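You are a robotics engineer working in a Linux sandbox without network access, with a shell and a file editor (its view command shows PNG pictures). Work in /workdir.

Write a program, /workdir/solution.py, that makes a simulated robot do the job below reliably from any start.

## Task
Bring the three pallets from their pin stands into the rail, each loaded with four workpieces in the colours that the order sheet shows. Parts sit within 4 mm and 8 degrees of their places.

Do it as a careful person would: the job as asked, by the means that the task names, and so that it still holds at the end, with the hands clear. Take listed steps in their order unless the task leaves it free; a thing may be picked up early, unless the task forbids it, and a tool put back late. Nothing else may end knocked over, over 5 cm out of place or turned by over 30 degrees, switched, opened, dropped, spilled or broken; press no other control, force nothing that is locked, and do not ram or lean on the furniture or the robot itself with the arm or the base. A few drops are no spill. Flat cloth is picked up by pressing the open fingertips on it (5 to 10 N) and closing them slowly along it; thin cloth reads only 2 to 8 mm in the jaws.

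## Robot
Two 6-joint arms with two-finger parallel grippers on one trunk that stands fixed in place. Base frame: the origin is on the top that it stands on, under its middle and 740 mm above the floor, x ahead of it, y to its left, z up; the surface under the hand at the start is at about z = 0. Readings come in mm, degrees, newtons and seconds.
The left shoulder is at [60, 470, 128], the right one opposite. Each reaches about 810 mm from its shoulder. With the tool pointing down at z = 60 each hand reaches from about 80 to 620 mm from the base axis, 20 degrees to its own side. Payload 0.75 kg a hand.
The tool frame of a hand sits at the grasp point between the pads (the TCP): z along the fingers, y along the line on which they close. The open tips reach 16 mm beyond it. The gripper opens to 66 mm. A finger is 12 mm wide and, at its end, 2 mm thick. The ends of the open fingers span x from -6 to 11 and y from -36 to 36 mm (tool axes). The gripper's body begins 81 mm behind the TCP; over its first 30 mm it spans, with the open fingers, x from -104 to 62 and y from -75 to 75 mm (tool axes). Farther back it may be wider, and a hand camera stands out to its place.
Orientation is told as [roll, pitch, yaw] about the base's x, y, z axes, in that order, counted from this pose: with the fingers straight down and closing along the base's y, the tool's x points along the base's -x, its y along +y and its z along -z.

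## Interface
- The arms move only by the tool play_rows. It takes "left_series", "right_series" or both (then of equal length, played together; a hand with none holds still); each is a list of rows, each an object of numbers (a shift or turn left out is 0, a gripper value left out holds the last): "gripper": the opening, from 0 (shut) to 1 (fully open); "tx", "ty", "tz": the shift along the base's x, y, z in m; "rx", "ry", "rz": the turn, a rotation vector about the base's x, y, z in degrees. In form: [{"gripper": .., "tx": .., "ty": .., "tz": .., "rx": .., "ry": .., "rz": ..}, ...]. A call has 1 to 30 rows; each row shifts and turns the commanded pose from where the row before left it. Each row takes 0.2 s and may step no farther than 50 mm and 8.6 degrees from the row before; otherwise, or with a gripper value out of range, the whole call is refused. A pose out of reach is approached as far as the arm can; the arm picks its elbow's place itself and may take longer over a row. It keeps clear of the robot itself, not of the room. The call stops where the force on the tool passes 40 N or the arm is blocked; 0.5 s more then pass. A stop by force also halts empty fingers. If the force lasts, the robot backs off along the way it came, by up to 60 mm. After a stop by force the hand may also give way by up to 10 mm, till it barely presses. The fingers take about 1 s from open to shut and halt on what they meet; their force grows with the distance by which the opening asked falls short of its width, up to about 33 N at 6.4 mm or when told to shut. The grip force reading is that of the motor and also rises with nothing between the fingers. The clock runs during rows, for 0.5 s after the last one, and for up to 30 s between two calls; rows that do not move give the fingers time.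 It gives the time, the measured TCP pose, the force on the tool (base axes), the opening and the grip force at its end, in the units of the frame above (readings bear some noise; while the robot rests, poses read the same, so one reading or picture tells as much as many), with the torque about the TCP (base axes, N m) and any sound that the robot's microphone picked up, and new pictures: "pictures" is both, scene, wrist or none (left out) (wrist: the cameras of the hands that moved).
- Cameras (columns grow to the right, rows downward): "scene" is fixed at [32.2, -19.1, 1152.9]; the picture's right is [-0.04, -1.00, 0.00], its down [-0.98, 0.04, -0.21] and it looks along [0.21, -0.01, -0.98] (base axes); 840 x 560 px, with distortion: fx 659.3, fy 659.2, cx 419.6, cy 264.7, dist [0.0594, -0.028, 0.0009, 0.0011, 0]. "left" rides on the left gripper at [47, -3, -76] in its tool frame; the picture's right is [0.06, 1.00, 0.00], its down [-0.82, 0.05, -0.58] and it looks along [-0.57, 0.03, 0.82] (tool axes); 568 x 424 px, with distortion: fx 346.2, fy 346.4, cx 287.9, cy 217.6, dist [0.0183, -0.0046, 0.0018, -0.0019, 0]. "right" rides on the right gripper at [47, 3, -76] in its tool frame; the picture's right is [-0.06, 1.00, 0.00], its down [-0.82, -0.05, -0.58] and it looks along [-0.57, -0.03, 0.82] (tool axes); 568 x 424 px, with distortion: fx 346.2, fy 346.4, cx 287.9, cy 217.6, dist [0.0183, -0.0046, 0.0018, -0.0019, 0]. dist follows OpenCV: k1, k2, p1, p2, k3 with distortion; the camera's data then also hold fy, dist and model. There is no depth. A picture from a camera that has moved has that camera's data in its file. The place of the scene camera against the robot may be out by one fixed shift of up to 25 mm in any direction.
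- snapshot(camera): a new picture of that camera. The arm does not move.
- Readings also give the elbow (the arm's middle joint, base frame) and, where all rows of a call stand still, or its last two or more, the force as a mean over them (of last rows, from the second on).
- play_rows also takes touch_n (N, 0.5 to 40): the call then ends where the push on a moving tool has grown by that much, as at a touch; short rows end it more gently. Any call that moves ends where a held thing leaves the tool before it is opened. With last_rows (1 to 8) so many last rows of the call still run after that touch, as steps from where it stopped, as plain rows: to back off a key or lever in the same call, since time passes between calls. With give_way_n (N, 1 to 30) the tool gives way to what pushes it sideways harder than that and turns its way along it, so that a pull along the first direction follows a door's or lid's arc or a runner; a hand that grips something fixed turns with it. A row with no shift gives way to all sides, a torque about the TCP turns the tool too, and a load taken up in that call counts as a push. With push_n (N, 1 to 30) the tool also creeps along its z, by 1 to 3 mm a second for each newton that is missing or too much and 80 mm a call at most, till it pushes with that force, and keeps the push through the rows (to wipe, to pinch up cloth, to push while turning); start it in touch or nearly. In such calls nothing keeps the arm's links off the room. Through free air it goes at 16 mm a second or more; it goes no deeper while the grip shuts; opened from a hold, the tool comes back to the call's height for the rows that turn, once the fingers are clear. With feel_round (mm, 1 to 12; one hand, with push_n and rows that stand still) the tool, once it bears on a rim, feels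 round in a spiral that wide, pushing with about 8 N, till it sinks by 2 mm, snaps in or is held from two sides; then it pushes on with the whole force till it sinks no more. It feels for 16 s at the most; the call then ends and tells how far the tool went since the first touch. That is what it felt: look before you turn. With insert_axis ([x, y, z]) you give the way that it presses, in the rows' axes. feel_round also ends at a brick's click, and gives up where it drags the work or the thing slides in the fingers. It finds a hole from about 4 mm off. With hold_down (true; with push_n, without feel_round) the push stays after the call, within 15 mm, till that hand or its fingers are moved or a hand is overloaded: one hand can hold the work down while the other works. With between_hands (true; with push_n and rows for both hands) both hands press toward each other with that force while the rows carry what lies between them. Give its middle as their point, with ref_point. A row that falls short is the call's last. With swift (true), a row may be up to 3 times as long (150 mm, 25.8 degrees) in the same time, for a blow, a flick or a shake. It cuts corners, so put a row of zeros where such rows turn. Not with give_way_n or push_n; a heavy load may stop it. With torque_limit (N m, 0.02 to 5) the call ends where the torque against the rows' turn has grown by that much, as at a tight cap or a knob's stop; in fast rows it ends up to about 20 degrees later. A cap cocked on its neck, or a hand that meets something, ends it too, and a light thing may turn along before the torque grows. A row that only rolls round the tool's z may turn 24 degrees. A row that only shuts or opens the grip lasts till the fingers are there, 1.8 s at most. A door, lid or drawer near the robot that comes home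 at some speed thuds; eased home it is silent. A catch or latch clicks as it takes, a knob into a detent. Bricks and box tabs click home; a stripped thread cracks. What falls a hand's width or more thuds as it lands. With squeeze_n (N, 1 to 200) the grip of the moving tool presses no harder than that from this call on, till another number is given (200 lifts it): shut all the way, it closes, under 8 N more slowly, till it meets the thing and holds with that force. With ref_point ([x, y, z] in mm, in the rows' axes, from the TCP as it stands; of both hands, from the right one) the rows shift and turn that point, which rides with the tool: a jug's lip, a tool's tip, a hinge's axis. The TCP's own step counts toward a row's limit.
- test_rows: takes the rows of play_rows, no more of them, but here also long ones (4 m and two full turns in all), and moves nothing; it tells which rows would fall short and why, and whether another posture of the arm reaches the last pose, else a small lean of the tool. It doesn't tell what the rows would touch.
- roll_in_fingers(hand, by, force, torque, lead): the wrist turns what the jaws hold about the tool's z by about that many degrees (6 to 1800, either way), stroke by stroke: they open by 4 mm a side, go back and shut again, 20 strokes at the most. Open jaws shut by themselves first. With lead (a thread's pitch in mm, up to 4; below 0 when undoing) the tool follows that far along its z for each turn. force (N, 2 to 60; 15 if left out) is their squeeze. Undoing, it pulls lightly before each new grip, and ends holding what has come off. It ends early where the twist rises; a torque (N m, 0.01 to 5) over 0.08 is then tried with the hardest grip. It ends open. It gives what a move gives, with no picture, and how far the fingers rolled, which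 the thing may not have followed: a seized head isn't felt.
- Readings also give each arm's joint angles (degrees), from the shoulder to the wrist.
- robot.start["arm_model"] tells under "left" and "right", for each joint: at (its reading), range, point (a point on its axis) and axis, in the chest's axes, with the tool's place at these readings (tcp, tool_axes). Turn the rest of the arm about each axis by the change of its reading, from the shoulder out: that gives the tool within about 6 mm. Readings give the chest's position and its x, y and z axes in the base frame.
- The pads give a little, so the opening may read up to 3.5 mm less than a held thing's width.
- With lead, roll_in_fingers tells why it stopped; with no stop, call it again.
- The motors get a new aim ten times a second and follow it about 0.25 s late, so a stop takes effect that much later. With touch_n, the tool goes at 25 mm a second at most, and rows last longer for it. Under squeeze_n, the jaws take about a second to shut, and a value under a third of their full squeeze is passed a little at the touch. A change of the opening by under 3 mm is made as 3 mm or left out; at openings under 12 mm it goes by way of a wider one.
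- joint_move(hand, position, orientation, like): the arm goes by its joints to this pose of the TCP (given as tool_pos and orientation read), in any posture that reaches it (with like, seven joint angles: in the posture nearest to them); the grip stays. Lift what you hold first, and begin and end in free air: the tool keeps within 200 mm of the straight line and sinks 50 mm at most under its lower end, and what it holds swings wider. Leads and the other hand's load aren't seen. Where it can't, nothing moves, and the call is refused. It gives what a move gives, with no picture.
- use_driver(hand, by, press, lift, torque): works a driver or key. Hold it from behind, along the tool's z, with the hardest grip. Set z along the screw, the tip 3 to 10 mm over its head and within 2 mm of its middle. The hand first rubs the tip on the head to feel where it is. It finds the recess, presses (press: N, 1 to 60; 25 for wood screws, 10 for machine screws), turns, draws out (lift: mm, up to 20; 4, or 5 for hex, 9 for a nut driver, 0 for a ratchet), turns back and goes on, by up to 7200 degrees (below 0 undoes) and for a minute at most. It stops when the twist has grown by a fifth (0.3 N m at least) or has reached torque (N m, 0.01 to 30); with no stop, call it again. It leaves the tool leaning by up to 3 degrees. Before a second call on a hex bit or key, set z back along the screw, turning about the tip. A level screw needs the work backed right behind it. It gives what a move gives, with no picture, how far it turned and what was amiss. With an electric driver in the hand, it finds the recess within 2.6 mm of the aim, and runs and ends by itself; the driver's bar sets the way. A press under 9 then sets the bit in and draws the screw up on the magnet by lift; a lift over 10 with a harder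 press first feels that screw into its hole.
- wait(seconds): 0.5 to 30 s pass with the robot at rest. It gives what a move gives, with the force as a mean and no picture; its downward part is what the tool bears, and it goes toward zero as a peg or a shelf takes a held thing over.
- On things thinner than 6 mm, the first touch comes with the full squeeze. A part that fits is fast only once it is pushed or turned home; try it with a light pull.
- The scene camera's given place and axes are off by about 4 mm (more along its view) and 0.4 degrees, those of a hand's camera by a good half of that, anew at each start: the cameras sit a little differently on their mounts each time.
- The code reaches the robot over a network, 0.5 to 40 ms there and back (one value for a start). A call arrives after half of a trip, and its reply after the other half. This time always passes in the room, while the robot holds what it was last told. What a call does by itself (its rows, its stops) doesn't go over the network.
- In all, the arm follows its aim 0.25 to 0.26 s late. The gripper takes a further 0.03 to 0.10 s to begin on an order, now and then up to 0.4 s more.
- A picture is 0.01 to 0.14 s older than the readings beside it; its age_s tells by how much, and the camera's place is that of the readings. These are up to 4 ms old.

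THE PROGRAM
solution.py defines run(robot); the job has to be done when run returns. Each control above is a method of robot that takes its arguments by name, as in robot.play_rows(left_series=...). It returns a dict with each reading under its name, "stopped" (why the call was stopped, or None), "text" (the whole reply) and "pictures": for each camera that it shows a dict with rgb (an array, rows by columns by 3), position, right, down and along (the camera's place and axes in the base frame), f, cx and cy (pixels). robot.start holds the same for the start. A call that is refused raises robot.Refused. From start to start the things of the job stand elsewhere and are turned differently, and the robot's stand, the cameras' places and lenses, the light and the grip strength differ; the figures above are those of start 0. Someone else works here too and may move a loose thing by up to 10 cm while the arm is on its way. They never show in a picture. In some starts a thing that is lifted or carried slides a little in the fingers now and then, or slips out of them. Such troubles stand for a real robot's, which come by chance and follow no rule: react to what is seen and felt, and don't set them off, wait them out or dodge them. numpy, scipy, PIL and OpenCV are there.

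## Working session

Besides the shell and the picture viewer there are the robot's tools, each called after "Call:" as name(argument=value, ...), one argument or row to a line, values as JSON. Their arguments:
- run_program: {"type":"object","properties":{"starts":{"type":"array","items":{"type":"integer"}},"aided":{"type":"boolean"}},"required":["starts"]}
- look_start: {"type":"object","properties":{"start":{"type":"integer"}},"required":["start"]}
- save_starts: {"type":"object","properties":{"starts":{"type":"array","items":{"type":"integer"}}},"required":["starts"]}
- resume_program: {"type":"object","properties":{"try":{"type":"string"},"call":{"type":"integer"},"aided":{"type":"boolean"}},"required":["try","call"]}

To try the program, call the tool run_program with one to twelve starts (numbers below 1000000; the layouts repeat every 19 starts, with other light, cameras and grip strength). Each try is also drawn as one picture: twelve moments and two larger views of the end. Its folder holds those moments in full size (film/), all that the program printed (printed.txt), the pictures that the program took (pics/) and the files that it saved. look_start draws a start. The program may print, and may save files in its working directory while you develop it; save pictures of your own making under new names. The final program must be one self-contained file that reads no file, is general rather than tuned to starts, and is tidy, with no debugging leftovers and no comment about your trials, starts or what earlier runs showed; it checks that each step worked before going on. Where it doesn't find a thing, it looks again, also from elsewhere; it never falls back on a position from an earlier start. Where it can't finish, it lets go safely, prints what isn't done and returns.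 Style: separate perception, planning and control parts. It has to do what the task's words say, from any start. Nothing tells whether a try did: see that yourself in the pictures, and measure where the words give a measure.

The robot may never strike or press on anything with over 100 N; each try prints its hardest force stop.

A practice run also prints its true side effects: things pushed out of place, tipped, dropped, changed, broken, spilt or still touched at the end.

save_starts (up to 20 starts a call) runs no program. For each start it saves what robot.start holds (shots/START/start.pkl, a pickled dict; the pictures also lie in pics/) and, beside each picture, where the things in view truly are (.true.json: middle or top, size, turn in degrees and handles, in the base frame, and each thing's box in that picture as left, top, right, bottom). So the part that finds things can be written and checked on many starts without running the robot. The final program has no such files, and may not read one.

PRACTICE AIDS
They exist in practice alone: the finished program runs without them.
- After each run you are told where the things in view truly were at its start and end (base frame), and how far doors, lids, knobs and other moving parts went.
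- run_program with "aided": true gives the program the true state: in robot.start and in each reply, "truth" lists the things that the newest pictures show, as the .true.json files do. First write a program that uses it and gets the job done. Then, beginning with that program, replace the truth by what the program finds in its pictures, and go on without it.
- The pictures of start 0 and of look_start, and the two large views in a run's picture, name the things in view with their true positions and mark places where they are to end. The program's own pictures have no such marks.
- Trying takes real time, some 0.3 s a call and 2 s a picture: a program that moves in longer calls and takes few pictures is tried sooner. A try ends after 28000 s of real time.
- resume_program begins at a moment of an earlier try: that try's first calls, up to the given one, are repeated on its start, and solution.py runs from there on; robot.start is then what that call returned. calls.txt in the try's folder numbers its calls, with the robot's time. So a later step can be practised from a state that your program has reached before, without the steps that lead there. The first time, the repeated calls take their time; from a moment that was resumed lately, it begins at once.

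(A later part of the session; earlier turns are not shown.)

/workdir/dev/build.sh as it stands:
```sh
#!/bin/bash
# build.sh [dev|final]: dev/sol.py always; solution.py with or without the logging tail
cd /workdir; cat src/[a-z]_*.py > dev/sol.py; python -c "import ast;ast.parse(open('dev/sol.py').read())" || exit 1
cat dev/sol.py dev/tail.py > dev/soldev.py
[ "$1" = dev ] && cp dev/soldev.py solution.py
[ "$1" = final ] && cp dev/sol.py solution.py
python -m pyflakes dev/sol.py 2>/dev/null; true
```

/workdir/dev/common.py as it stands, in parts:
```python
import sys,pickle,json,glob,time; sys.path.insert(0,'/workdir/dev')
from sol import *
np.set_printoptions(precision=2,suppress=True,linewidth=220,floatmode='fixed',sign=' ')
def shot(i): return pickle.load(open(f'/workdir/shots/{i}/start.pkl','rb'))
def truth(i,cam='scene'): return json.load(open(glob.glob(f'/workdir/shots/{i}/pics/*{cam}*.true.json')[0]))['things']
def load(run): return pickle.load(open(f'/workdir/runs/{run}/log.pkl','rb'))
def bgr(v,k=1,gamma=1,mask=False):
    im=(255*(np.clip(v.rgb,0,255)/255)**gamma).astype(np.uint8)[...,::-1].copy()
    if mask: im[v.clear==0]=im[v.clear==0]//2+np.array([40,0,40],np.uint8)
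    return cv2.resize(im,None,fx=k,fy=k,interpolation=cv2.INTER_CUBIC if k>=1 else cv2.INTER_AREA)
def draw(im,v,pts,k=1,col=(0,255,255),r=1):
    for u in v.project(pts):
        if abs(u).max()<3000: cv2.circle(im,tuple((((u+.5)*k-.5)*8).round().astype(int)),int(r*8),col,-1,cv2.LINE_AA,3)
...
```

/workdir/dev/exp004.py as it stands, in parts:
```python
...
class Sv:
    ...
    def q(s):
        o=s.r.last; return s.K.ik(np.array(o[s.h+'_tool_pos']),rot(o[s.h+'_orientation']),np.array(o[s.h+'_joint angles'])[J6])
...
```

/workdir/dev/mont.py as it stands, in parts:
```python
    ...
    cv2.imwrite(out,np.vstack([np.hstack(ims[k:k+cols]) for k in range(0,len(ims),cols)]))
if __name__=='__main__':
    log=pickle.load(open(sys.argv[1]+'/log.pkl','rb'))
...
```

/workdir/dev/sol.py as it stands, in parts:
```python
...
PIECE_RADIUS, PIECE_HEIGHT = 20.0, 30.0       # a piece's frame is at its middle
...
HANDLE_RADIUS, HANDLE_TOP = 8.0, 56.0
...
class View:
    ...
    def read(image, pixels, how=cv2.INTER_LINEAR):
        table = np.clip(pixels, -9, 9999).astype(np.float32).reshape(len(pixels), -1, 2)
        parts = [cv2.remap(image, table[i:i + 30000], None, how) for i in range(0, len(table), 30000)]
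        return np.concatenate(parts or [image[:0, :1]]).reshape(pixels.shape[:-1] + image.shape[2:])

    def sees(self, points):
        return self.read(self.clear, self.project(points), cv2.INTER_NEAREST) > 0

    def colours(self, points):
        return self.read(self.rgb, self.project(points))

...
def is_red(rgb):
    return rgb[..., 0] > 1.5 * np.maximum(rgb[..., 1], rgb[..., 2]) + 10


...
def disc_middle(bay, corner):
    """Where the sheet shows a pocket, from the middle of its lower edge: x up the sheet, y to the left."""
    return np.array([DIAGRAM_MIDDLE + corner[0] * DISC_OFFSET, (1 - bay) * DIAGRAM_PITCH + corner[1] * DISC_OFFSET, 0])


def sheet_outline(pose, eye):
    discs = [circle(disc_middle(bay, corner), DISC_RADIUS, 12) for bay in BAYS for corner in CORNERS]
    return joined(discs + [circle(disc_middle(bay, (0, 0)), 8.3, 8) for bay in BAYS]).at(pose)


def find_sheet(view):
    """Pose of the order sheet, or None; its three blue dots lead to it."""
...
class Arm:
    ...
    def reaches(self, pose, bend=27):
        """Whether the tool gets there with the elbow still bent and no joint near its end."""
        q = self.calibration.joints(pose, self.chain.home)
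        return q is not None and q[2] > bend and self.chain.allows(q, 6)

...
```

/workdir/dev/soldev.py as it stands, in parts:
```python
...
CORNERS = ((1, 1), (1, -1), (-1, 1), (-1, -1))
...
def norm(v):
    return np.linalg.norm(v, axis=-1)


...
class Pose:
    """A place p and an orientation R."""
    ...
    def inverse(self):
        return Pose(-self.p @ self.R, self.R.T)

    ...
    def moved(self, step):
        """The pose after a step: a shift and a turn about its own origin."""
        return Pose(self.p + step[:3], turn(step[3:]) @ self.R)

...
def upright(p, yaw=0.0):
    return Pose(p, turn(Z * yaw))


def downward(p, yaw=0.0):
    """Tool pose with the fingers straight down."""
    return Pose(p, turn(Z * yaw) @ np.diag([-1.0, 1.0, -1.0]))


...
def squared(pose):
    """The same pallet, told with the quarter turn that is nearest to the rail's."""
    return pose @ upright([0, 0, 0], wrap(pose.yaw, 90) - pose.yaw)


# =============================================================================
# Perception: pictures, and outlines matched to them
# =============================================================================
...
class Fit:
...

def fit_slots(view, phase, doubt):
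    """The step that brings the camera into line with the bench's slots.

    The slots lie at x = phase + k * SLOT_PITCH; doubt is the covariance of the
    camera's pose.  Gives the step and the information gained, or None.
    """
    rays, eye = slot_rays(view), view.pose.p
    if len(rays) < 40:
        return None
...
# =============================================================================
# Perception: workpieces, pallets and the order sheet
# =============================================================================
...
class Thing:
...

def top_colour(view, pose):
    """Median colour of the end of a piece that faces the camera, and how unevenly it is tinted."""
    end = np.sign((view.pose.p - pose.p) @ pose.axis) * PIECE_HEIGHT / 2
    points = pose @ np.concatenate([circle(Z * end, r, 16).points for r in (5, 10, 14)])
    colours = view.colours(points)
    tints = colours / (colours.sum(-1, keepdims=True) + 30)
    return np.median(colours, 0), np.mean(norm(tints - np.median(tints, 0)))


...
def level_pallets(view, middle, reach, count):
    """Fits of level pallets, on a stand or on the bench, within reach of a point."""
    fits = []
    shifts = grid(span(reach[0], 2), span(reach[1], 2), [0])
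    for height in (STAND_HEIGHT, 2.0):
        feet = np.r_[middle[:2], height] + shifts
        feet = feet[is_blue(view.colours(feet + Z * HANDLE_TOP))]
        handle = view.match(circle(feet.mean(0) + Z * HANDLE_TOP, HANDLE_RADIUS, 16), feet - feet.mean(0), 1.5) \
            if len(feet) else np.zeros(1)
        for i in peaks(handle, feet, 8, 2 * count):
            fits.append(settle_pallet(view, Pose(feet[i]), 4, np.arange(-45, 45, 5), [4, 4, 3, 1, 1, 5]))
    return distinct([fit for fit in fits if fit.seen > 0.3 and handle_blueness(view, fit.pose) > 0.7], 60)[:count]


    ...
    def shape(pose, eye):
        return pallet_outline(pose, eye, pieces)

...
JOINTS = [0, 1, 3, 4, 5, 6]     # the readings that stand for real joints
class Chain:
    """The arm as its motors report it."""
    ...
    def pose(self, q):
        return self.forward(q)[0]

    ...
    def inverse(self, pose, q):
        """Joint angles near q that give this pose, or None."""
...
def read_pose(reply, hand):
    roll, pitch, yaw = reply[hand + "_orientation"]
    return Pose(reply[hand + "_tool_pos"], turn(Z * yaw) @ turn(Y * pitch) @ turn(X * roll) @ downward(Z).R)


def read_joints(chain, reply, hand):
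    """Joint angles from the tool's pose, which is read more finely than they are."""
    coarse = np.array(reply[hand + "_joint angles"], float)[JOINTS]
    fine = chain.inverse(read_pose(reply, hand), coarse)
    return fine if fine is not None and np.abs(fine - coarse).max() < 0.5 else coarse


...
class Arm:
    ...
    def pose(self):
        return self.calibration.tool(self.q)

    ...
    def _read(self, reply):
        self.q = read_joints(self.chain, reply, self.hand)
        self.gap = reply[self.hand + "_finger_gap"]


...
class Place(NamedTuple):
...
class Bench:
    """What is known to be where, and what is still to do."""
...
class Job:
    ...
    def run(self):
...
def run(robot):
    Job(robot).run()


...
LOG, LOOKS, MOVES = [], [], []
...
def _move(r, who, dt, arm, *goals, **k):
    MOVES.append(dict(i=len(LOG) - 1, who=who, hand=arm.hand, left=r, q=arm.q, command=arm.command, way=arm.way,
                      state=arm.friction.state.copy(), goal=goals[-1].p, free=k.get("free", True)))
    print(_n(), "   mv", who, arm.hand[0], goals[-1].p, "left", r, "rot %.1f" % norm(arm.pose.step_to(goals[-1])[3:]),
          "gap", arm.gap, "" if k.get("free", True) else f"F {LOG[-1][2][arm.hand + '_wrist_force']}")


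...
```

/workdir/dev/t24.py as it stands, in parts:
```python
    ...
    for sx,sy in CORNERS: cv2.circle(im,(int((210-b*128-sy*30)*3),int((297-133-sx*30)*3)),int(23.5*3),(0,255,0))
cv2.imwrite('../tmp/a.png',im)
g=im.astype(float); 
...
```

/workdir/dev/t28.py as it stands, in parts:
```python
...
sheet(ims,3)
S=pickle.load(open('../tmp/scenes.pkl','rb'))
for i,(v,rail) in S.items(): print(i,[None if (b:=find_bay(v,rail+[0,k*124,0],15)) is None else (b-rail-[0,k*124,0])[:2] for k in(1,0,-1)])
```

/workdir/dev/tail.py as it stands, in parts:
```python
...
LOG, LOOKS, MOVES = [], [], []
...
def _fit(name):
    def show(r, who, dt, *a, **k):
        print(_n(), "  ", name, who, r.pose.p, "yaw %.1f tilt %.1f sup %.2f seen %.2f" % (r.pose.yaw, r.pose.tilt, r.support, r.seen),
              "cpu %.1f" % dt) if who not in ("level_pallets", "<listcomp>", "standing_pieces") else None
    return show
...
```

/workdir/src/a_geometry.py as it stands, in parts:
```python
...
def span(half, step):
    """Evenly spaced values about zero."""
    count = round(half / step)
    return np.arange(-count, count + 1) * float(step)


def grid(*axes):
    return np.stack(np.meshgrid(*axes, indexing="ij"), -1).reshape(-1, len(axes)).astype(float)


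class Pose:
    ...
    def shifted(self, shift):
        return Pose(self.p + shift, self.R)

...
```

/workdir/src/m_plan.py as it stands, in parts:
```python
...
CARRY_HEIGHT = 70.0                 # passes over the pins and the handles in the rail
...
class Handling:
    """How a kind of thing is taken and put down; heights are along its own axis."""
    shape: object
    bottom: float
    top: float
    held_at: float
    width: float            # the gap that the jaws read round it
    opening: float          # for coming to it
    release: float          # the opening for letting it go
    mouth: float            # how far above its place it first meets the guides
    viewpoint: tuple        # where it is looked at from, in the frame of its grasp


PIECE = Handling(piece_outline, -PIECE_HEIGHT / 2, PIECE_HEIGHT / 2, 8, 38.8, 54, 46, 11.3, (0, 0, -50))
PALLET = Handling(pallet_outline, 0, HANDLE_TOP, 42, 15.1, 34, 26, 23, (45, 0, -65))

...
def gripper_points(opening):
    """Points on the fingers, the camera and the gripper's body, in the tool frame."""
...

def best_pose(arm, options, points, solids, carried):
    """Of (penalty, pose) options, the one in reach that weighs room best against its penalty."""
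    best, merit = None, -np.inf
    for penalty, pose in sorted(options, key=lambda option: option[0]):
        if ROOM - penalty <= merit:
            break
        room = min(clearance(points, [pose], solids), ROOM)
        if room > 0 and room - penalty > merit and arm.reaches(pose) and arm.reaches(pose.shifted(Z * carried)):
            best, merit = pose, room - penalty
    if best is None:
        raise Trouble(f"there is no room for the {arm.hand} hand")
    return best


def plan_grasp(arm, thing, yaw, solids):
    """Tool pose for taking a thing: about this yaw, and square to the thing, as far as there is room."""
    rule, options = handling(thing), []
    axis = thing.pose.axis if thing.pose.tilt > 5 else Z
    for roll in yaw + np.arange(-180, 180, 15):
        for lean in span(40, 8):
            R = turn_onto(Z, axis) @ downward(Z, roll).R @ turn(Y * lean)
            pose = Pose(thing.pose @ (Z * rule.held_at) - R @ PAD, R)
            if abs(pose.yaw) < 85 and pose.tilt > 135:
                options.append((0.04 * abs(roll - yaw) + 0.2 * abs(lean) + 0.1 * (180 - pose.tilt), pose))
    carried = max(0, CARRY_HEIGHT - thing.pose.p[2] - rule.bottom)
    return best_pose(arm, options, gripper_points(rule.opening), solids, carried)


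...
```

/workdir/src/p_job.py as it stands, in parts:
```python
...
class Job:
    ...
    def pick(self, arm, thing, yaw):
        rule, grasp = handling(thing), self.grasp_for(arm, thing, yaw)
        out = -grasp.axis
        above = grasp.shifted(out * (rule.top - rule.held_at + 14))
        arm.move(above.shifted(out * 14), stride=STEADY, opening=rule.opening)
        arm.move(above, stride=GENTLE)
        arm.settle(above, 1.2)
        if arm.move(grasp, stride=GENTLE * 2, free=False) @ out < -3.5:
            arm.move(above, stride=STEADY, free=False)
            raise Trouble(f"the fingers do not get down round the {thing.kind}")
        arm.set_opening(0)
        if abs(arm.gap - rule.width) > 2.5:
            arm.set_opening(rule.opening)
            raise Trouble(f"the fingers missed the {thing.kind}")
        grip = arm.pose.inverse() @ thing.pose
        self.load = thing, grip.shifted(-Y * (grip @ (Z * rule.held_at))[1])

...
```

```bash
cd /workdir; wc -l src/*; cat > dev/mock.py <<'E'
"""Kinematic dry run: real scene picture for the first survey, true poses for the hand cameras."""
import sys,pickle,json,glob,io,contextlib,time
sys.path.insert(0,'/workdir/dev')
import soldev as S, numpy as np
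from soldev import *
from scipy.spatial.transform import Rotation as Rot
class Refused(Exception): pass
class Mock:
    offline=True; Refused=Refused
    def __init__(s,i):
        s.start=pickle.load(open(f'/workdir/shots/{i}/start.pkl','rb')); s.t=0; s.rng=np.random.default_rng(i)
        s.ch={h:Chain(s.start,h) for h in('left','right')}
        s.q={h:read_joints(s.ch[h],s.start,h) for h in s.ch}; s.qc=dict(s.q); s.cmd={h:downward(s.ch[h].pose(s.q[h]).p+[2,1,4]) for h in s.ch}
        s.gap={h:65.9 for h in s.ch}; s.job=None; s.minroom=99
    def reply(s):
        o=dict(stopped=None,text='',t=s.t,pictures=s.start['pictures'])
        for h in s.ch:
            P=s.ch[h].pose(s.q[h]); j=np.zeros(7); j[JOINTS]=s.q[h]
            o.update({h+'_tool_pos':P.p.round(1),h+'_orientation':Rot.from_matrix(P.R@np.diag([-1,1,-1])).as_euler('xyz',degrees=True).round(1),h+'_joint angles':j.round(1),h+'_finger_gap':s.gap[h],h+'_wrist_force':[0,0,0]})
        return o
    def snapshot(s,camera): return dict(text='',pictures=s.start['pictures'])
    def play_rows(s,pictures=None,**k):
        (key,rows),=k.items(); h=key.split('_')[0]; assert 0<len(rows)<=30
        w=np.array([.28,.6,.42,.22,.12,.25])
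        for r in rows:
            v=np.array([r.get(n,0) for n in('tx','ty','tz','rx','ry','rz')])*[1e3,1e3,1e3,1,1,1]
            assert norm(v[:3])<=50 and norm(v[3:])<=8.6
            s.cmd[h]=s.cmd[h].moved(v); q=s.ch[h].inverse(s.cmd[h],s.q[h]); assert q is not None,'command out of reach'
            s.q[h]=np.clip(s.q[h],q-w,q+w); s.t+=.2
            if 'gripper' in r: s.gap[h]=r['gripper']*66 or (15.1 if s.gap[h]<40 else 38.8)
        s.t+=.5
        return s.reply()
def dry(i):
    m=Mock(i); S.LOG.clear()
    S.fit_slots=lambda v,ph,d,_o=OLD['fit_slots']: _o(v,ph,d) if v.rgb.shape[1]>600 else (np.zeros(6),np.eye(6))
    S.find_bay=lambda v,near,reach: near+0
    S.locate_pallet=lambda v,e,p: e; S.locate_piece=lambda v,e,k: e
    S.held_thing=lambda v,sh,e: Fit(e,1,1,0)
    S.settle_pallet=lambda v,g,*a,_o=OLD['settle_pallet']: _o(v,g,*a) if v.rgb.shape[1]>600 else Fit(g,1,1,0)
    S.measure_mount=lambda *a: None
    T=json.load(open(glob.glob(f'/workdir/shots/{i}/pics/*scene*.true.json')[0]))['things']
    def refresh(b,v):
        if not b.things:
            OLD['refresh'](b,v); b.things=[]
            for t in T:
                c=np.array(t['centre'])
                if 'pallet' in t['name']: b.things.append(Thing('pallet',squared(upright(c-Z*28,t['yaw']))))
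                if 'workpiece' in t['name']: b.things.append(Thing(t['name'].split()[1],Pose(c)))
            for k,(bay,c) in enumerate((b_,c) for b_ in BAYS for c in CORNERS): b.wanted[Place(bay,c)]={'r':'red','b':'black','s':'silver'}['rbrsbssbsrbr'[k]]
    Bench.refresh=refresh
    ex=Job.examine
    def examine(job,arm,thing,yaw):
        S.top_colour=lambda v,p:(np.array([200,20,20]) if thing.kind=='red' else np.ones(3),0); ex(job,arm,thing,yaw); S.top_colour=OLD['top_colour']
    Job.examine=examine; Job.MOST_SETBACKS=2
    out=io.StringIO()
    with contextlib.redirect_stdout(out): S.run(m)
    Job.examine=ex
    return out.getvalue()
OLD=dict(fit_slots=S.fit_slots,settle_pallet=S.settle_pallet,refresh=Bench.refresh,top_colour=S.top_colour)
if __name__=='__main__':
    for i in eval(sys.argv[1]):
        o=dry(i); open(f'/workdir/tmp/dry{i}.txt','w').write(o)
        L=o.split('\n'); print(i,[l for l in L if l and l[0] not in '[ ' ], sum('MOVE' in l for l in L),[l for l in L if l.startswith('[')][-1][:14])
        if 'CRASH' in o: print(o[-1500:])
E
cd dev; time python mock.py "[0]"; head -150 ../tmp/dry0.txt
```

```text
  166 src/a_geometry.py
  199 src/b_view.py
  153 src/c_bench.py
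  240 src/d_things.py
   59 src/e_survey.py
  142 src/g_model.py
  124 src/h_arm.py
  276 src/m_plan.py
  316 src/p_job.py
 1675 total
0 ['All three pallets are in the rail, loaded as the sheet shows.', 'real 15 cpu 16 calls 309 looks 58'] 15 [307 t530]    
[1 t2]    mv survey l [ 300.0  560.0  230.0] left [-1.9 -1.0 -4.0] rot 1.0 gap 66.0 
[2 t5]    mv survey r [ 300.0 -560.0  230.0] left [-2.0 -0.9 -4.0] rot 1.7 gap 66.0 
[3 t5]    settle_pallet <lambda> [603.3 -32.6  54.9] yaw -40.3 tilt 0.9 sup 0.27 seen 1.00 cpu 0.1
[3 t5]    settle_pallet <lambda> [ 608.1  101.7   54.5] yaw 46.0 tilt 0.4 sup 0.33 seen 1.00 cpu 0.1
[3 t5]    settle_pallet <lambda> [ 612.8  236.6   54.1] yaw -38.8 tilt 0.1 sup 0.28 seen 1.00 cpu 0.1
[3 t5]    settle_pallet <lambda> [ 417.3   79.5   54.0] yaw -0.1 tilt 0.1 sup 0.87 seen 1.00 cpu 0.1
[3 t5]    settle_pallet <lambda> [ 416.6  239.0   55.4] yaw 0.1 tilt 0.4 sup 0.86 seen 1.00 cpu 0.1
[3 t5]    settle_pallet <lambda> [417.5 -80.1  53.5] yaw -0.0 tilt 0.3 sup 0.83 seen 1.00 cpu 0.1
[3 t5]    settle_pallet <lambda> [ 416.9   79.4   54.9] yaw -0.0 tilt 0.1 sup 0.86 seen 1.00 cpu 0.1
[3 t5]    settle_pallet <lambda> [ 417.0  239.3   54.2] yaw 0.1 tilt 0.4 sup 0.86 seen 1.00 cpu 0.1
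[3 t5]    settle_pallet <lambda> [ 240.3  483.0   53.7] yaw 27.1 tilt 0.5 sup 0.19 seen 1.00 cpu 0.1
[3 t5]    settle_pallet <lambda> [ 199.9  317.4   53.3] yaw -36.2 tilt 0.2 sup 0.20 seen 1.00 cpu 0.1
[3 t5]    settle_pallet <lambda> [ 275.5  308.5   55.2] yaw 2.2 tilt 0.3 sup 0.23 seen 1.00 cpu 0.1
[3 t5]    settle_pallet <lambda> [ 330.6  434.7   54.8] yaw 31.9 tilt 0.4 sup 0.18 seen 1.00 cpu 0.1
[3 t5]    settle_pallet <lambda> [ 231.4  441.5   54.0] yaw -8.3 tilt 0.1 sup 0.18 seen 1.00 cpu 0.1
[3 t5]    settle_pallet <lambda> [ 218.8  385.1   54.3] yaw -3.6 tilt 0.1 sup 0.16 seen 1.00 cpu 0.1
[3 t5]    settle_pallet <lambda> [ 265.5  447.8   54.6] yaw 33.9 tilt 0.9 sup 0.19 seen 1.00 cpu 0.1
[3 t5]    settle_pallet <lambda> [416.9 -80.1  54.9] yaw -0.1 tilt 0.3 sup 0.82 seen 1.00 cpu 0.1
[3 t5]    settle_pallet <lambda> [631.7 -34.5   2.1] yaw -44.7 tilt 1.1 sup 0.27 seen 1.00 cpu 0.2
[3 t5]    settle_pallet <lambda> [ 636.8  107.6    2.4] yaw 44.4 tilt 0.6 sup 0.32 seen 1.00 cpu 0.1
[3 t5]    settle_pallet <lambda> [ 642.9  249.7    2.8] yaw -37.8 tilt 0.3 sup 0.32 seen 1.00 cpu 0.1
[3 t5]    settle_pallet <lambda> [ 435.0   83.7    5.8] yaw -0.1 tilt 0.9 sup 0.58 seen 1.00 cpu 0.1
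[3 t5]    settle_pallet <lambda> [435.1 -83.2   5.9] yaw -0.0 tilt 0.9 sup 0.55 seen 1.00 cpu 0.1
[3 t5]    settle_pallet <lambda> [ 434.2   83.5    7.5] yaw -0.1 tilt 0.8 sup 0.57 seen 1.00 cpu 0.1
[3 t5]    settle_pallet <lambda> [ 433.9  250.6    7.3] yaw 0.1 tilt 1.2 sup 0.58 seen 1.00 cpu 0.1
[3 t5]    settle_pallet <lambda> [ 435.1  251.1    5.5] yaw 0.0 tilt 0.9 sup 0.60 seen 1.00 cpu 0.1
[3 t5]    settle_pallet <lambda> [ 248.8  503.5    1.4] yaw 26.9 tilt 0.6 sup 0.17 seen 1.00 cpu 0.1
[3 t5]    settle_pallet <lambda> [ 207.4  334.9    1.2] yaw -37.8 tilt 0.3 sup 0.18 seen 1.00 cpu 0.1
[3 t5]    settle_pallet <lambda> [ 285.2  315.1    2.3] yaw 9.1 tilt 0.2 sup 0.22 seen 1.00 cpu 0.1
[3 t5]    settle_pallet <lambda> [ 346.1  459.5    3.4] yaw 28.2 tilt 0.7 sup 0.18 seen 1.00 cpu 0.1
[3 t5]    settle_pallet <lambda> [ 300.5  433.3    2.8] yaw -48.7 tilt 0.1 sup 0.17 seen 1.00 cpu 0.1
[3 t5]    settle_pallet <lambda> [ 276.3  473.6    3.5] yaw 31.3 tilt 0.6 sup 0.21 seen 1.00 cpu 0.1
[3 t5]    settle_pallet <lambda> [ 241.9  468.0    2.6] yaw -10.1 tilt 0.2 sup 0.19 seen 1.00 cpu 0.1
[3 t5]    settle_pallet <lambda> [ 232.0  403.0    2.2] yaw -13.1 tilt 0.6 sup 0.17 seen 1.00 cpu 0.1
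[3 t5] SURVEY cpu 5.4 rail [ 272.0   79.0    3.0] sheet [ 523.7  101.1    5.8] order rbrsbssbsrbr done 0
      loose pallet [ 417.3   79.5   54.0] yaw -0 tilt 0 
      loose pallet [ 416.6  239.0   55.4] yaw 0 tilt 0 
      loose pallet [417.5 -80.1  53.5] yaw -0 tilt 0 
      loose red [ 337.0  426.9   18.1] yaw 0 tilt 0 shade 0.65
      loose red [ 322.7  357.7   19.6] yaw -0 tilt 1 shade 0.69
      loose black [ 268.2  440.4   17.9] yaw -0 tilt 0 shade 0.23
      loose silver [ 350.6  495.5   18.1] yaw -0 tilt 0 shade 1.47
      loose black [ 254.3  371.7   18.0] yaw 0 tilt 0 shade 0.23
      loose silver [ 281.7  509.3   18.1] yaw -0 tilt 0 shade 1.46
      loose red [ 330.9 -336.8   19.3] yaw -0 tilt 1 shade 0.69
      loose black [ 398.2 -357.1   18.1] yaw -0 tilt 1 shade 0.14
      loose silver [ 371.2 -202.3   19.2] yaw -0 tilt 1 shade 0.98
      loose black [ 418.8 -290.6   17.6] yaw -0 tilt 1 shade 0.14
      loose red [ 351.2 -269.5   19.5] yaw -0 tilt 1 shade 0.65
      loose silver [ 438.2 -222.6   19.8] yaw -0 tilt 1 shade 1.00
[3 t5] MOVE left pallet [ 410.0  235.0   54.0] -> the left bay
[4 t9]    mv travel l [ 217.0  203.0  188.0] left [-0.1 -0.0  0.0] rot 0.0 gap 66.0 
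[5 t10]   look take_bearings left cpu 0.0
[5 t10]    cal take_bearings True [ 0.0  0.0  0.0] [ 0.0  0.0  0.0] /10
[6 t13]    mv travel l [ 242.0  263.0  163.0] left [ 0.0 -0.0 -0.0] rot 0.0 gap 66.0 
[7 t14]    cal look True [ 0.0  0.0  0.0] [ 0.0  0.0  0.0] /10
[7 t14]   look take_bearings left cpu 0.0
[8 t19]    mv travel l [ 242.0  343.0  163.0] left [ 0.1  0.1  0.0] rot 0.0 gap 66.0 
[9 t20]    cal look True [ 0.0  0.0  0.0] [ 0.0  0.0  0.0] /10
[9 t20]   look take_bearings left cpu 0.0
[10 t24]    mv travel l [ 227.0  203.0  153.0] left [-0.2 -0.1  0.0] rot 0.0 gap 66.0 
[11 t24]    cal look True [ 0.0  0.0  0.0] [ 0.0  0.0  0.0] /10
[11 t24]   look sight_bay left cpu 0.0
[11 t24]    cal sight_bay True [ 0.0  0.0  0.0] [ 0.0  0.0  0.0] /10
[12 t27]    mv travel l [ 368.0  235.0  170.0] left [ 0.0  0.1  0.0] rot 0.0 gap 66.0 
[13 t28]    cal look True [ 0.0  0.0  0.0] [ 0.0  0.0  0.0] /10
[13 t28]   look examine left cpu 0.0
[13 t28]   miss inf pallet [ 410.0  235.0   54.0]
[14 t29]    mv pick l [ 413.0  235.0  147.0] left [ 0.1  0.0  0.0] rot 0.0 gap 34.0 
[15 t31]    mv pick l [ 413.0  235.0  133.0] left [ 0.0 -0.0 -0.1] rot 0.0 gap 34.0 
[16 t33]    mv pick l [ 413.0  235.0  105.0] left [ 0.0 -0.0  0.0] rot 0.0 gap 34.0 F [0, 0, 0]
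[17 t34]    grip 0 15.1
[18 t35]    mv travel l [ 413.0  235.0  121.0] left [ 0.0 -0.0  0.0] rot 0.0 gap 15.1 
[19 t38]    mv travel l [ 275.0  203.0  121.0] left [ 0.1 -0.0  0.0] rot 0.0 gap 15.1 
[20 t38]    cal look True [ 0.0  0.0  0.0] [ 0.0  0.0  0.0] /10
[20 t38]   look hover left cpu 0.0
[21 t40]    mv lower l [ 275.0  203.0   93.0] left [ 0.0  0.1  0.0] rot 0.0 gap 15.1 
[22 t42]    mv lower l [ 275.0  203.0   86.0] left [ 0.1 -0.0 -0.0] rot 0.0 gap 15.1 
[23 t43]    mv lower l [ 275.0  203.0   80.0] left [-0.0 -0.0 -0.0] rot 0.0 gap 15.1 
[24 t44]    mv lower l [ 275.0  203.0   71.4] left [-0.0 -0.0 -0.0] rot 0.0 gap 15.1 F [0, 0, 0]
[25 t46]    mv lower l [ 275.0  203.0   65.7] left [-0.0 -0.0  0.0] rot 0.0 gap 15.1 F [0, 0, 0]
[26 t47]    mv lower l [ 275.0  203.0   60.1] left [ 0.0 -0.0  0.0] rot 0.0 gap 15.1 F [0, 0, 0]
[27 t48]    mv lower l [ 275.0  203.0   54.5] left [ 0.0 -0.0  0.0] rot 0.0 gap 15.1 F [0, 0, 0]
[28 t49]    grip 26 26.0
[29 t51]    mv travel l [ 275.0  203.0   86.5] left [-0.0  0.1  0.0] rot 0.0 gap 26.0 
[30 t53]    mv travel l [ 230.0  203.0  119.0] left [ 0.0 -0.0 -0.0] rot 0.0 gap 66.0 
[31 t53]    cal look True [ 0.0  0.0  0.0] [ 0.0  0.0  0.0] /10
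[31 t53]   look examine left cpu 0.0
[31 t53]   miss 0.00 pallet [ 272.0  203.0    3.0]
[31 t53] MOVE left pallet [ 410.0   75.0   54.0] -> the middle bay
[32 t56]    mv travel l [ 227.0   79.0  153.0] left [-0.1 -0.0  0.0] rot 0.0 gap 66.0 
[33 t56]    cal look True [ 0.0  0.0  0.0] [ 0.0  0.0  0.0] /10
[33 t56]   look sight_bay left cpu 0.0
[33 t56]    cal sight_bay True [ 0.0  0.0  0.0] [ 0.0  0.0  0.0] /10
[34 t59]    mv travel l [ 368.0   75.0  170.0] left [ 0.0 -0.0  0.0] rot 0.0 gap 66.0 
[35 t59]    cal look True [ 0.0  0.0  0.0] [ 0.0  0.0  0.0] /10
[35 t59]   look examine left cpu 0.0
[35 t59]   miss inf pallet [ 410.0   75.0   54.0]
[36 t61]    mv pick l [ 413.0   75.0  147.0] left [ 0.0 -0.0 -0.1] rot 0.0 gap 34.0 
[37 t63]    mv pick l [ 413.0   75.0  133.0] left [ 0.0 -0.0  0.1] rot 0.0 gap 34.0 
[38 t65]    mv pick l [ 413.0   75.0  105.0] left [ 0.0 -0.0  0.0] rot 0.0 gap 34.0 F [0, 0, 0]
[39 t66]    grip 0 15.1
[40 t67]    mv travel l [ 413.0   75.0  121.0] left [ 0.0 -0.0  0.0] rot 0.0 gap 15.1 
[41 t69]    mv travel l [ 275.0   79.0  121.0] left [ 0.1  0.0  0.0] rot 0.0 gap 15.1 
[42 t70]    cal look True [ 0.0  0.0  0.0] [ 0.0  0.0  0.0] /10
[42 t70]   look hover left cpu 0.0
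[43 t72]    mv lower l [ 275.0   79.0   93.0] left [ 0.1  0.0  0.0] rot 0.0 gap 15.1 
[44 t73]    mv lower l [ 275.0   79.0   86.0] left [ 0.1  0.0 -0.0] rot 0.0 gap 15.1 
[45 t74]    mv lower l [ 275.0   79.0   80.0] left [-0.0  0.1 -0.0] rot 0.0 gap 15.1 
[46 t76]    mv lower l [ 275.0   79.0   71.4] left [ 0.1  0.0 -0.0] rot 0.0 gap 15.1 F [0, 0, 0]
[47 t77]    mv lower l [ 275.0   79.0   65.7] left [ 0.1  0.0 -0.1] rot 0.0 gap 15.1 F [0, 0, 0]
[48 t79]    mv lower l [ 275.0   79.0   60.1] left [ 0.1  0.0  0.0] rot 0.0 gap 15.1 F [0, 0, 0]
[49 t80]    mv lower l [ 275.0   79.0   54.5] left [ 0.1  0.0  0.0] rot 0.0 gap 15.1 F [0, 0, 0]
[50 t81]    grip 26 26.0
[51 t82]    mv travel l [ 274.9   79.0   86.5] left [ 0.0 -0.0  0.0] rot 0.0 gap 26.0 
[52 t84]    mv travel l [ 230.0   79.0  119.0] left [ 0.0 -0.0  0.0] rot 0.0 gap 66.0 
[53 t85]    cal look True [ 0.0  0.0  0.0] [ 0.0  0.0  0.0] /10
[53 t85]   look examine left cpu 0.0
[53 t85]   miss 0.00 pallet [ 272.0   79.0    3.0]
[53 t85] MOVE right pallet [410.0 -85.0  54.0] -> the right bay
[54 t90]    mv travel l [ 300.0  560.0  230.0] left [ 0.0  0.1  0.1] rot 0.0 gap 66.0 
[55 t96]    mv travel r [217.0 -45.0 188.0] left [-0.1 -0.1  0.0] rot 0.0 gap 66.0 
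[56 t96]   look take_bearings right cpu 0.0
[56 t96]    cal take_bearings True [ 0.0  0.0  0.0] [ 0.0  0.0  0.0] /10
[57 t100]    mv travel r [ 242.0 -105.0  163.0] left [ 0.1  0.0  0.0] rot 0.0 gap 66.0 
[58 t101]    cal look True [ 0.0  0.0  0.0] [ 0.0  0.0  0.0] /10
[58 t101]   look take_bearings right cpu 0.0
[59 t106]    mv travel r [ 242.0 -185.0  163.0] left [ 0.1  0.0  0.0] rot 0.0 gap 66.0 
[60 t107]    cal look True [ 0.0  0.0  0.0] [ 0.0  0.0  0.0] /10
[60 t107]   look take_bearings right cpu 0.0
[61 t110]    mv travel r [227.0 -45.0 153.0] left [-0.1  0.0 -0.0] rot 0.0 gap 66.0 
[62 t111]    cal look True [ 0.0  0.0  0.0] [ 0.0  0.0  0.0] /10
[62 t111]   look sight_bay right cpu 0.0
[62 t111]    cal sight_bay True [ 0.0  0.0  0.0] [ 0.0  0.0  0.0] /10
[63 t114]    mv travel r [368.0 -85.0 170.0] left [ 0.0  0.0  0.0] rot 0.0 gap 66.0 
[64 t114]    cal look True [ 0.0  0.0  0.0] [ 0.0  0.0  0.0] /10
[64 t114]   look examine right cpu 0.0
[64 t114]   miss inf pallet [410.0 -85.0  54.0]
[65 t116]    mv pick r [413.0 -85.0 147.0] left [ 0.0  0.0  0.0] rot 0.0 gap 34.0 
[66 t118]    mv pick r [413.0 -85.0 133.0] left [ 0.0 -0.1  0.2] rot 0.0 gap 34.0 
[67 t120]    mv pick r [413.0 -85.0 105.0] left [ 0.0  0.0 -0.1] rot 0.0 gap 34.0 F [0, 0, 0]
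[68 t121]    grip 0 15.1
[69 t122]    mv travel r [413.0 -85.0 121.1] left [ 0.0  0.0  0.0] rot 0.0 gap 15.1 
[70 t125]    mv travel r [275.0 -45.0 121.1] left [ 0.0  0.0 -0.0] rot 0.0 gap 15.1 
[71 t125]    cal look True [ 0.0  0.0  0.0] [ 0.0  0.0  0.0] /10
[71 t125]   look hover right cpu 0.0
[72 t127]    mv lower r [275.0 -45.0  93.1] left [-0.0  0.0 -0.1] rot 0.0 gap 15.1 
[73 t128]    mv lower r [275.0 -45.0  86.1] left [-0.0  0.0 -0.0] rot 0.0 gap 15.1 
[74 t130]    mv lower r [275.0 -45.0  80.1] left [-0.0  0.0 -0.0] rot 0.0 gap 15.1 
[75 t131]    mv lower r [275.0 -45.0  71.5] left [ 0.0  0.0 -0.0] rot 0.0 gap 15.1 F [0, 0, 0]
real	0m16.024s
user	0m16.057s
sys	0m0.367s
```

```bash
cd /workdir/dev; sed -i 's/if who not in ("level_pallets", /if who not in ("level_pallets", "<lambda>", /' tail.py; ./build.sh dev; (python mock.py "range(1,10)" > ../tmp/m1.txt &  python mock.py "range(10,19)" > ../tmp/m2.txt; wait); cat ../tmp/m1.txt ../tmp/m2.txt; grep -h "SURVEY" ../tmp/dry*.txt | grep '?' | sort -u | cut -c1-150
```

```text
1 ['All three pallets are in the rail, loaded as the sheet shows.', 'real 16 cpu 17 calls 309 looks 58'] 15 [307 t536]    
2 ['Taking a fresh look: the left hand cannot follow that way', 'Taking a fresh look: the left hand cannot follow that way', 'Not done: pallet in the middle bay.', 'Not done: red in the back left pocket of the left bay.', 'Not done: black in the back right pocket of the left bay.', 'Not done: red in the front left pocket of the left bay.', 'Not done: silver in the front right pocket of the left bay.', 'Not done: black in the back left pocket of the middle bay.', 'Not done: silver in the back right pocket of the middle bay.', 'Not done: silver in the front left pocket of the middle bay.', 'Not done: black in the front right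 pocket of the middle bay.', 'Not done: silver in the back left pocket of the right bay.', 'Not done: black in the front left pocket of the right bay.', 'Not done: red in the front right pocket of the right bay.', 'Not done: red in the back right pocket of the right bay.', 'real 9 cpu 26 calls 70 looks 76'] 4 [69 t136]    m
3 ['Taking a fresh look: the left hand cannot follow that way', 'Taking a fresh look: the left hand cannot follow that way', 'Not done: pallet in the middle bay.', 'Not done: red in the back left pocket of the left bay.', 'Not done: black in the back right pocket of the left bay.', 'Not done: red in the front left pocket of the left bay.', 'Not done: silver in the front right pocket of the left bay.', 'Not done: black in the back left pocket of the middle bay.', 'Not done: silver in the back right pocket of the middle bay.', 'Not done: silver in the front left pocket of the middle bay.', 'Not done: black in the front right pocket of the middle bay.', 'Not done: silver in the back left pocket of the right bay.', 'Not done: red in the back right pocket of the right bay.', 'Not done: black in the front left pocket of the right bay.', 'Not done: red in the front right pocket of the right bay.', 'real 9 cpu 35 calls 70 looks 94'] 4 [69 t133]    m
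4 ['Taking a fresh look: the left hand cannot follow that way', 'Taking a fresh look: the left hand cannot follow that way', 'Not done: pallet in the middle bay.', 'Not done: red in the back left pocket of the left bay.', 'Not done: black in the back right pocket of the left bay.', 'Not done: red in the front left pocket of the left bay.', 'Not done: silver in the front right pocket of the left bay.', 'Not done: black in the back left pocket of the middle bay.', 'Not done: silver in the back right pocket of the middle bay.', 'Not done: silver in the front left pocket of the middle bay.', 'Not done: black in the front right pocket of the middle bay.', 'Not done: silver in the back left pocket of the right bay.', 'Not done: red in the back right pocket of the right bay.', 'Not done: black in the front left pocket of the right bay.', 'Not done: red in the front right pocket of the right bay.', 'real 10 cpu 44 calls 70 looks 112'] 4 [69 t132]    m
5 ['All three pallets are in the rail, loaded as the sheet shows.', 'real 15 cpu 59 calls 309 looks 170'] 15 [307 t535]    
6 ['Taking a fresh look: the left hand cannot follow that way', 'Taking a fresh look: the left hand cannot follow that way', 'Not done: pallet in the middle bay.', 'Not done: red in the back left pocket of the left bay.', 'Not done: black in the back right pocket of the left bay.', 'Not done: red in the front left pocket of the left bay.', 'Not done: silver in the front right pocket of the left bay.', 'Not done: black in the back left pocket of the middle bay.', 'Not done: silver in the back right pocket of the middle bay.', 'Not done: silver in the front left pocket of the middle bay.', 'Not done: black in the front right pocket of the middle bay.', 'Not done: silver in the back left pocket of the right bay.',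 'Not done: red in the back right pocket of the right bay.', 'Not done: black in the front left pocket of the right bay.', 'Not done: red in the front right pocket of the right bay.', 'real 11 cpu 70 calls 70 looks 188'] 4 [69 t137]    m
7 ['Taking a fresh look: the right hand cannot follow that way', 'Taking a fresh look: the right hand cannot follow that way', 'Not done: pallet in the middle bay.', 'Not done: red in the back left pocket of the left bay.', 'Not done: black in the back right pocket of the left bay.', 'Not done: red in the front left pocket of the left bay.', 'Not done: silver in the front right pocket of the left bay.', 'Not done: black in the back left pocket of the middle bay.', 'Not done: silver in the back right pocket of the middle bay.', 'Not done: silver in the front left pocket of the middle bay.', 'Not done: black in the front right pocket of the middle bay.', 'Not done: silver in the back left pocket of the right bay.', 'Not done: red in the back right pocket of the right bay.', 'Not done: black in the front left pocket of the right bay.', 'Not done: red in the front right pocket of the right bay.', 'real 9 cpu 79 calls 70 looks 206'] 4 [69 t138]    m
8 ['All three pallets are in the rail, loaded as the sheet shows.', 'real 16 cpu 95 calls 309 looks 264'] 15 [307 t537]    
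9 ['Taking a fresh look: the left hand cannot follow that way', 'Taking a fresh look: the left hand cannot follow that way', 'Not done: pallet in the middle bay.', 'Not done: red in the back left pocket of the left bay.', 'Not done: black in the back right pocket of the left bay.', 'Not done: red in the front left pocket of the left bay.', 'Not done: silver in the front right pocket of the left bay.', 'Not done: black in the back left pocket of the middle bay.', 'Not done: silver in the back right pocket of the middle bay.', 'Not done: silver in the front left pocket of the middle bay.', 'Not done: black in the front right pocket of the middle bay.', 'Not done: silver in the back left pocket of the right bay.', 'Not done: red in the back right pocket of the right bay.', 'Not done: black in the front left pocket of the right bay.', 'Not done: red in the front right pocket of the right bay.', 'real 9 cpu 104 calls 70 looks 282'] 4 [69 t133]    m
10 ['Taking a fresh look: the left hand cannot follow that way', 'Taking a fresh look: the left hand cannot follow that way', 'Not done: pallet in the middle bay.', 'Not done: red in the back left pocket of the left bay.', 'Not done: black in the back right pocket of the left bay.', 'Not done: red in the front left pocket of the left bay.', 'Not done: silver in the front right pocket of the left bay.', 'Not done: black in the back left pocket of the middle bay.', 'Not done: silver in the back right pocket of the middle bay.', 'Not done: silver in the front left pocket of the middle bay.', 'Not done: black in the front right pocket of the middle bay.', 'Not done: silver in the back left pocket of the right bay.', 'Not done: red in the back right pocket of the right bay.', 'Not done: black in the front left pocket of the right bay.',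 'Not done: red in the front right pocket of the right bay.', 'real 8 cpu 9 calls 70 looks 18'] 4 [69 t133]    m
11 ['Taking a fresh look: the left hand cannot follow that way', 'Taking a fresh look: the left hand cannot follow that way', 'Not done: pallet in the middle bay.', 'Not done: red in the back left pocket of the left bay.', 'Not done: black in the back right pocket of the left bay.', 'Not done: red in the front left pocket of the left bay.', 'Not done: silver in the front right pocket of the left bay.', 'Not done: black in the back left pocket of the middle bay.', 'Not done: silver in the back right pocket of the middle bay.', 'Not done: silver in the front left pocket of the middle bay.', 'Not done: black in the front right pocket of the middle bay.', 'Not done: silver in the back left pocket of the right bay.', 'Not done: red in the back right pocket of the right bay.', 'Not done: black in the front left pocket of the right bay.', 'Not done: red in the front right pocket of the right bay.', 'real 8 cpu 17 calls 70 looks 36'] 4 [69 t134]    m
12 ['Taking a fresh look: the left hand cannot follow that way', 'Taking a fresh look: the left hand cannot follow that way', 'Not done: pallet in the middle bay.', 'Not done: red in the back left pocket of the left bay.', 'Not done: black in the back right pocket of the left bay.', 'Not done: red in the front left pocket of the left bay.', 'Not done: silver in the front right pocket of the left bay.', 'Not done: black in the back left pocket of the middle bay.', 'Not done: silver in the back right pocket of the middle bay.', 'Not done: silver in the front left pocket of the middle bay.', 'Not done: black in the front right pocket of the middle bay.', 'Not done: silver in the back left pocket of the right bay.', 'Not done: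 red in the back right pocket of the right bay.', 'Not done: black in the front left pocket of the right bay.', 'Not done: red in the front right pocket of the right bay.', 'real 9 cpu 26 calls 70 looks 54'] 4 [69 t133]    m
13 ['Taking a fresh look: the left hand cannot follow that way', 'Taking a fresh look: the left hand cannot follow that way', 'Not done: pallet in the middle bay.', 'Not done: red in the back left pocket of the left bay.', 'Not done: black in the back right pocket of the left bay.', 'Not done: red in the front left pocket of the left bay.', 'Not done: silver in the front right pocket of the left bay.', 'Not done: black in the back left pocket of the middle bay.', 'Not done: silver in the back right pocket of the middle bay.', 'Not done: silver in the front left pocket of the middle bay.', 'Not done: black in the front right pocket of the middle bay.', 'Not done: silver in the back left pocket of the right bay.', 'Not done: red in the back right pocket of the right bay.', 'Not done: black in the front left pocket of the right bay.', 'Not done: red in the front right pocket of the right bay.', 'real 9 cpu 35 calls 70 looks 72'] 4 [69 t137]    m
14 ['All three pallets are in the rail, loaded as the sheet shows.', 'real 16 cpu 50 calls 309 looks 130'] 15 [307 t534]    
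15 ['Taking a fresh look: the left hand cannot follow that way', 'Taking a fresh look: the left hand cannot follow that way', 'Not done: pallet in the middle bay.', 'Not done: red in the back left pocket of the left bay.', 'Not done: black in the back right pocket of the left bay.', 'Not done: red in the front left pocket of the left bay.', 'Not done: silver in the front right pocket of the left bay.', 'Not done: black in the back left pocket of the middle bay.', 'Not done: silver in the back right pocket of the middle bay.', 'Not done: silver in the front left pocket of the middle bay.', 'Not done: black in the front right pocket of the middle bay.', 'Not done: silver in the back left pocket of the right bay.', 'Not done: red in the back right pocket of the right bay.', 'Not done: black in the front left pocket of the right bay.', 'Not done: red in the front right pocket of the right bay.', 'real 9 cpu 59 calls 70 looks 148'] 4 [69 t134]    m
16 ['All three pallets are in the rail, loaded as the sheet shows.', 'real 17 cpu 76 calls 309 looks 206'] 15 [307 t535]    
17 ['All three pallets are in the rail, loaded as the sheet shows.', 'real 16 cpu 91 calls 309 looks 264'] 15 [307 t544]    
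18 ['Taking a fresh look: the left hand cannot follow that way', 'Taking a fresh look: the left hand cannot follow that way', 'Not done: pallet in the middle bay.', 'Not done: red in the back left pocket of the left bay.', 'Not done: black in the back right pocket of the left bay.', 'Not done: red in the front left pocket of the left bay.', 'Not done: silver in the front right pocket of the left bay.', 'Not done: black in the back left pocket of the middle bay.', 'Not done: silver in the back right pocket of the middle bay.', 'Not done: silver in the front left pocket of the middle bay.', 'Not done: black in the front right pocket of the middle bay.', 'Not done: silver in the back left pocket of the right bay.', 'Not done: red in the back right pocket of the right bay.', 'Not done: black in the front left pocket of the right bay.', 'Not done: red in the front right pocket of the right bay.', 'real 9 cpu 100 calls 70 looks 282'] 4 [69 t133]    m
[3 t5] SURVEY cpu 5.3 rail [ 270.0   69.0    3.0] sheet [ 515.7  157.5    5.3] order rbrsbssbs?br done 0
[3 t8] SURVEY cpu 5.4 rail [ 258.0   29.0    3.0] sheet [ 488.4   60.4    5.7] order rbrsbssbs?br done 0
```

```bash
cd /workdir; python - <<'E'
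p='src/m_plan.py'; s=open(p).read()
s=s.replace('''def best_pose(arm, options, points, solids, carried):
    """Of (penalty, pose) options, the one in reach that weighs room best against its penalty."""''','''def best_pose(arm, options, points, solids, rise):
    """Of (penalty, pose) options, the one that weighs room best against its penalty.

    The arm has to reach it, and to be able to rise from it by so much.
    """''')
s=s.replace("arm.reaches(pose.shifted(Z * carried))","arm.reaches(pose.shifted(Z * rise))")
s=s.replace('''    carried = max(0, CARRY_HEIGHT - thing.pose.p[2] - rule.bottom)
    return best_pose(arm, options, gripper_points(rule.opening), solids, carried)''','''    rise = max(rule.approach + 12, CARRY_HEIGHT - thing.pose.p[2] - rule.bottom)
    return best_pose(arm, options, gripper_points(rule.opening), solids, rise)''')
s=s.replace('''    bottom: float
    top: float
    held_at: float
''','''    bottom: float
    held_at: float
    approach: float         # how far above its grasp the fingers are still clear of it
''')
s=s.replace("-PIECE_HEIGHT / 2, PIECE_HEIGHT / 2, 8, 38.8","-PIECE_HEIGHT / 2, 8, 21, 38.8").replace("0, HANDLE_TOP, 42, 15.1","0, 42, 28, 15.1")
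open(p,'w').write(s)
p='src/p_job.py'; s=open(p).read()
s=s.replace("above = grasp.shifted(out * (rule.top - rule.held_at + 14))","above = grasp.shifted(out * rule.approach)").replace("above.shifted(out * 14)","above.shifted(out * 12)")
open(p,'w').write(s)
p='dev/mock.py'; s=open(p).read()
s=s.replace("[l for l in L if l and l[0] not in '[ ' ]","[l for l in L if l and l[0] not in '[ ' ][:2]").replace("S.LOG.clear()","S.LOG.clear(); S.LOOKS.clear()")
open(p,'w').write(s)
E
cd dev; ./build.sh dev; (python mock.py "[2,6,8]" > ../tmp/m1.txt &  python mock.py "[7,13,17]" > ../tmp/m2.txt; wait); cat ../tmp/m1.txt ../tmp/m2.txt
python - <<'E'
from common import *
S=pickle.load(open('../tmp/scenes.pkl','rb')); v=S[14][0]; s=find_sheet(v)
im=bgr(v,2); draw(im,v,sheet_outline(s,None).points,2); cv2.imwrite('../tmp/a.png',im[:400,300:1100])
for c in CORNERS:
    pts=s@(disc_middle(2,c)+grid([-16,-12,12,16],span(8,4),[0])); print(c,v.sees(pts).mean(),v.colours(pts).mean(0),is_red(v.colours(pts)).mean())
E
```

```text
2 ['Taking a fresh look: nothing is in sight for the front right pocket of the middle bay, the front left pocket of the right bay, the back right pocket of the right bay', 'Taking a fresh look: nothing is in sight for the front right pocket of the middle bay, the front left pocket of the right bay, the back right pocket of the right bay'] 12 [246 t422]    
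6 ['All three pallets are in the rail, loaded as the sheet shows.', 'real 18 cpu 32 calls 309 looks 58'] 15 [307 t535]    
8 ['All three pallets are in the rail, loaded as the sheet shows.', 'real 16 cpu 48 calls 309 looks 58'] 15 [307 t534]    
7 ['All three pallets are in the rail, loaded as the sheet shows.', 'real 16 cpu 17 calls 309 looks 58'] 15 [307 t532]    
13 ['All three pallets are in the rail, loaded as the sheet shows.', 'real 15 cpu 32 calls 309 looks 58'] 15 [307 t533]    
17 ['All three pallets are in the rail, loaded as the sheet shows.', 'real 16 cpu 47 calls 309 looks 58'] 15 [307 t541]    
(1, 1) 0.5 [ 108.72  110.48  108.27] 0.0
(1, -1) 0.25 [ 108.05   31.79   27.39] 0.5
(-1, 1) 1.0 [ 57.54  56.88  54.88] 0.0
(-1, -1) 1.0 [ 213.69   62.71   54.04] 1.0
```

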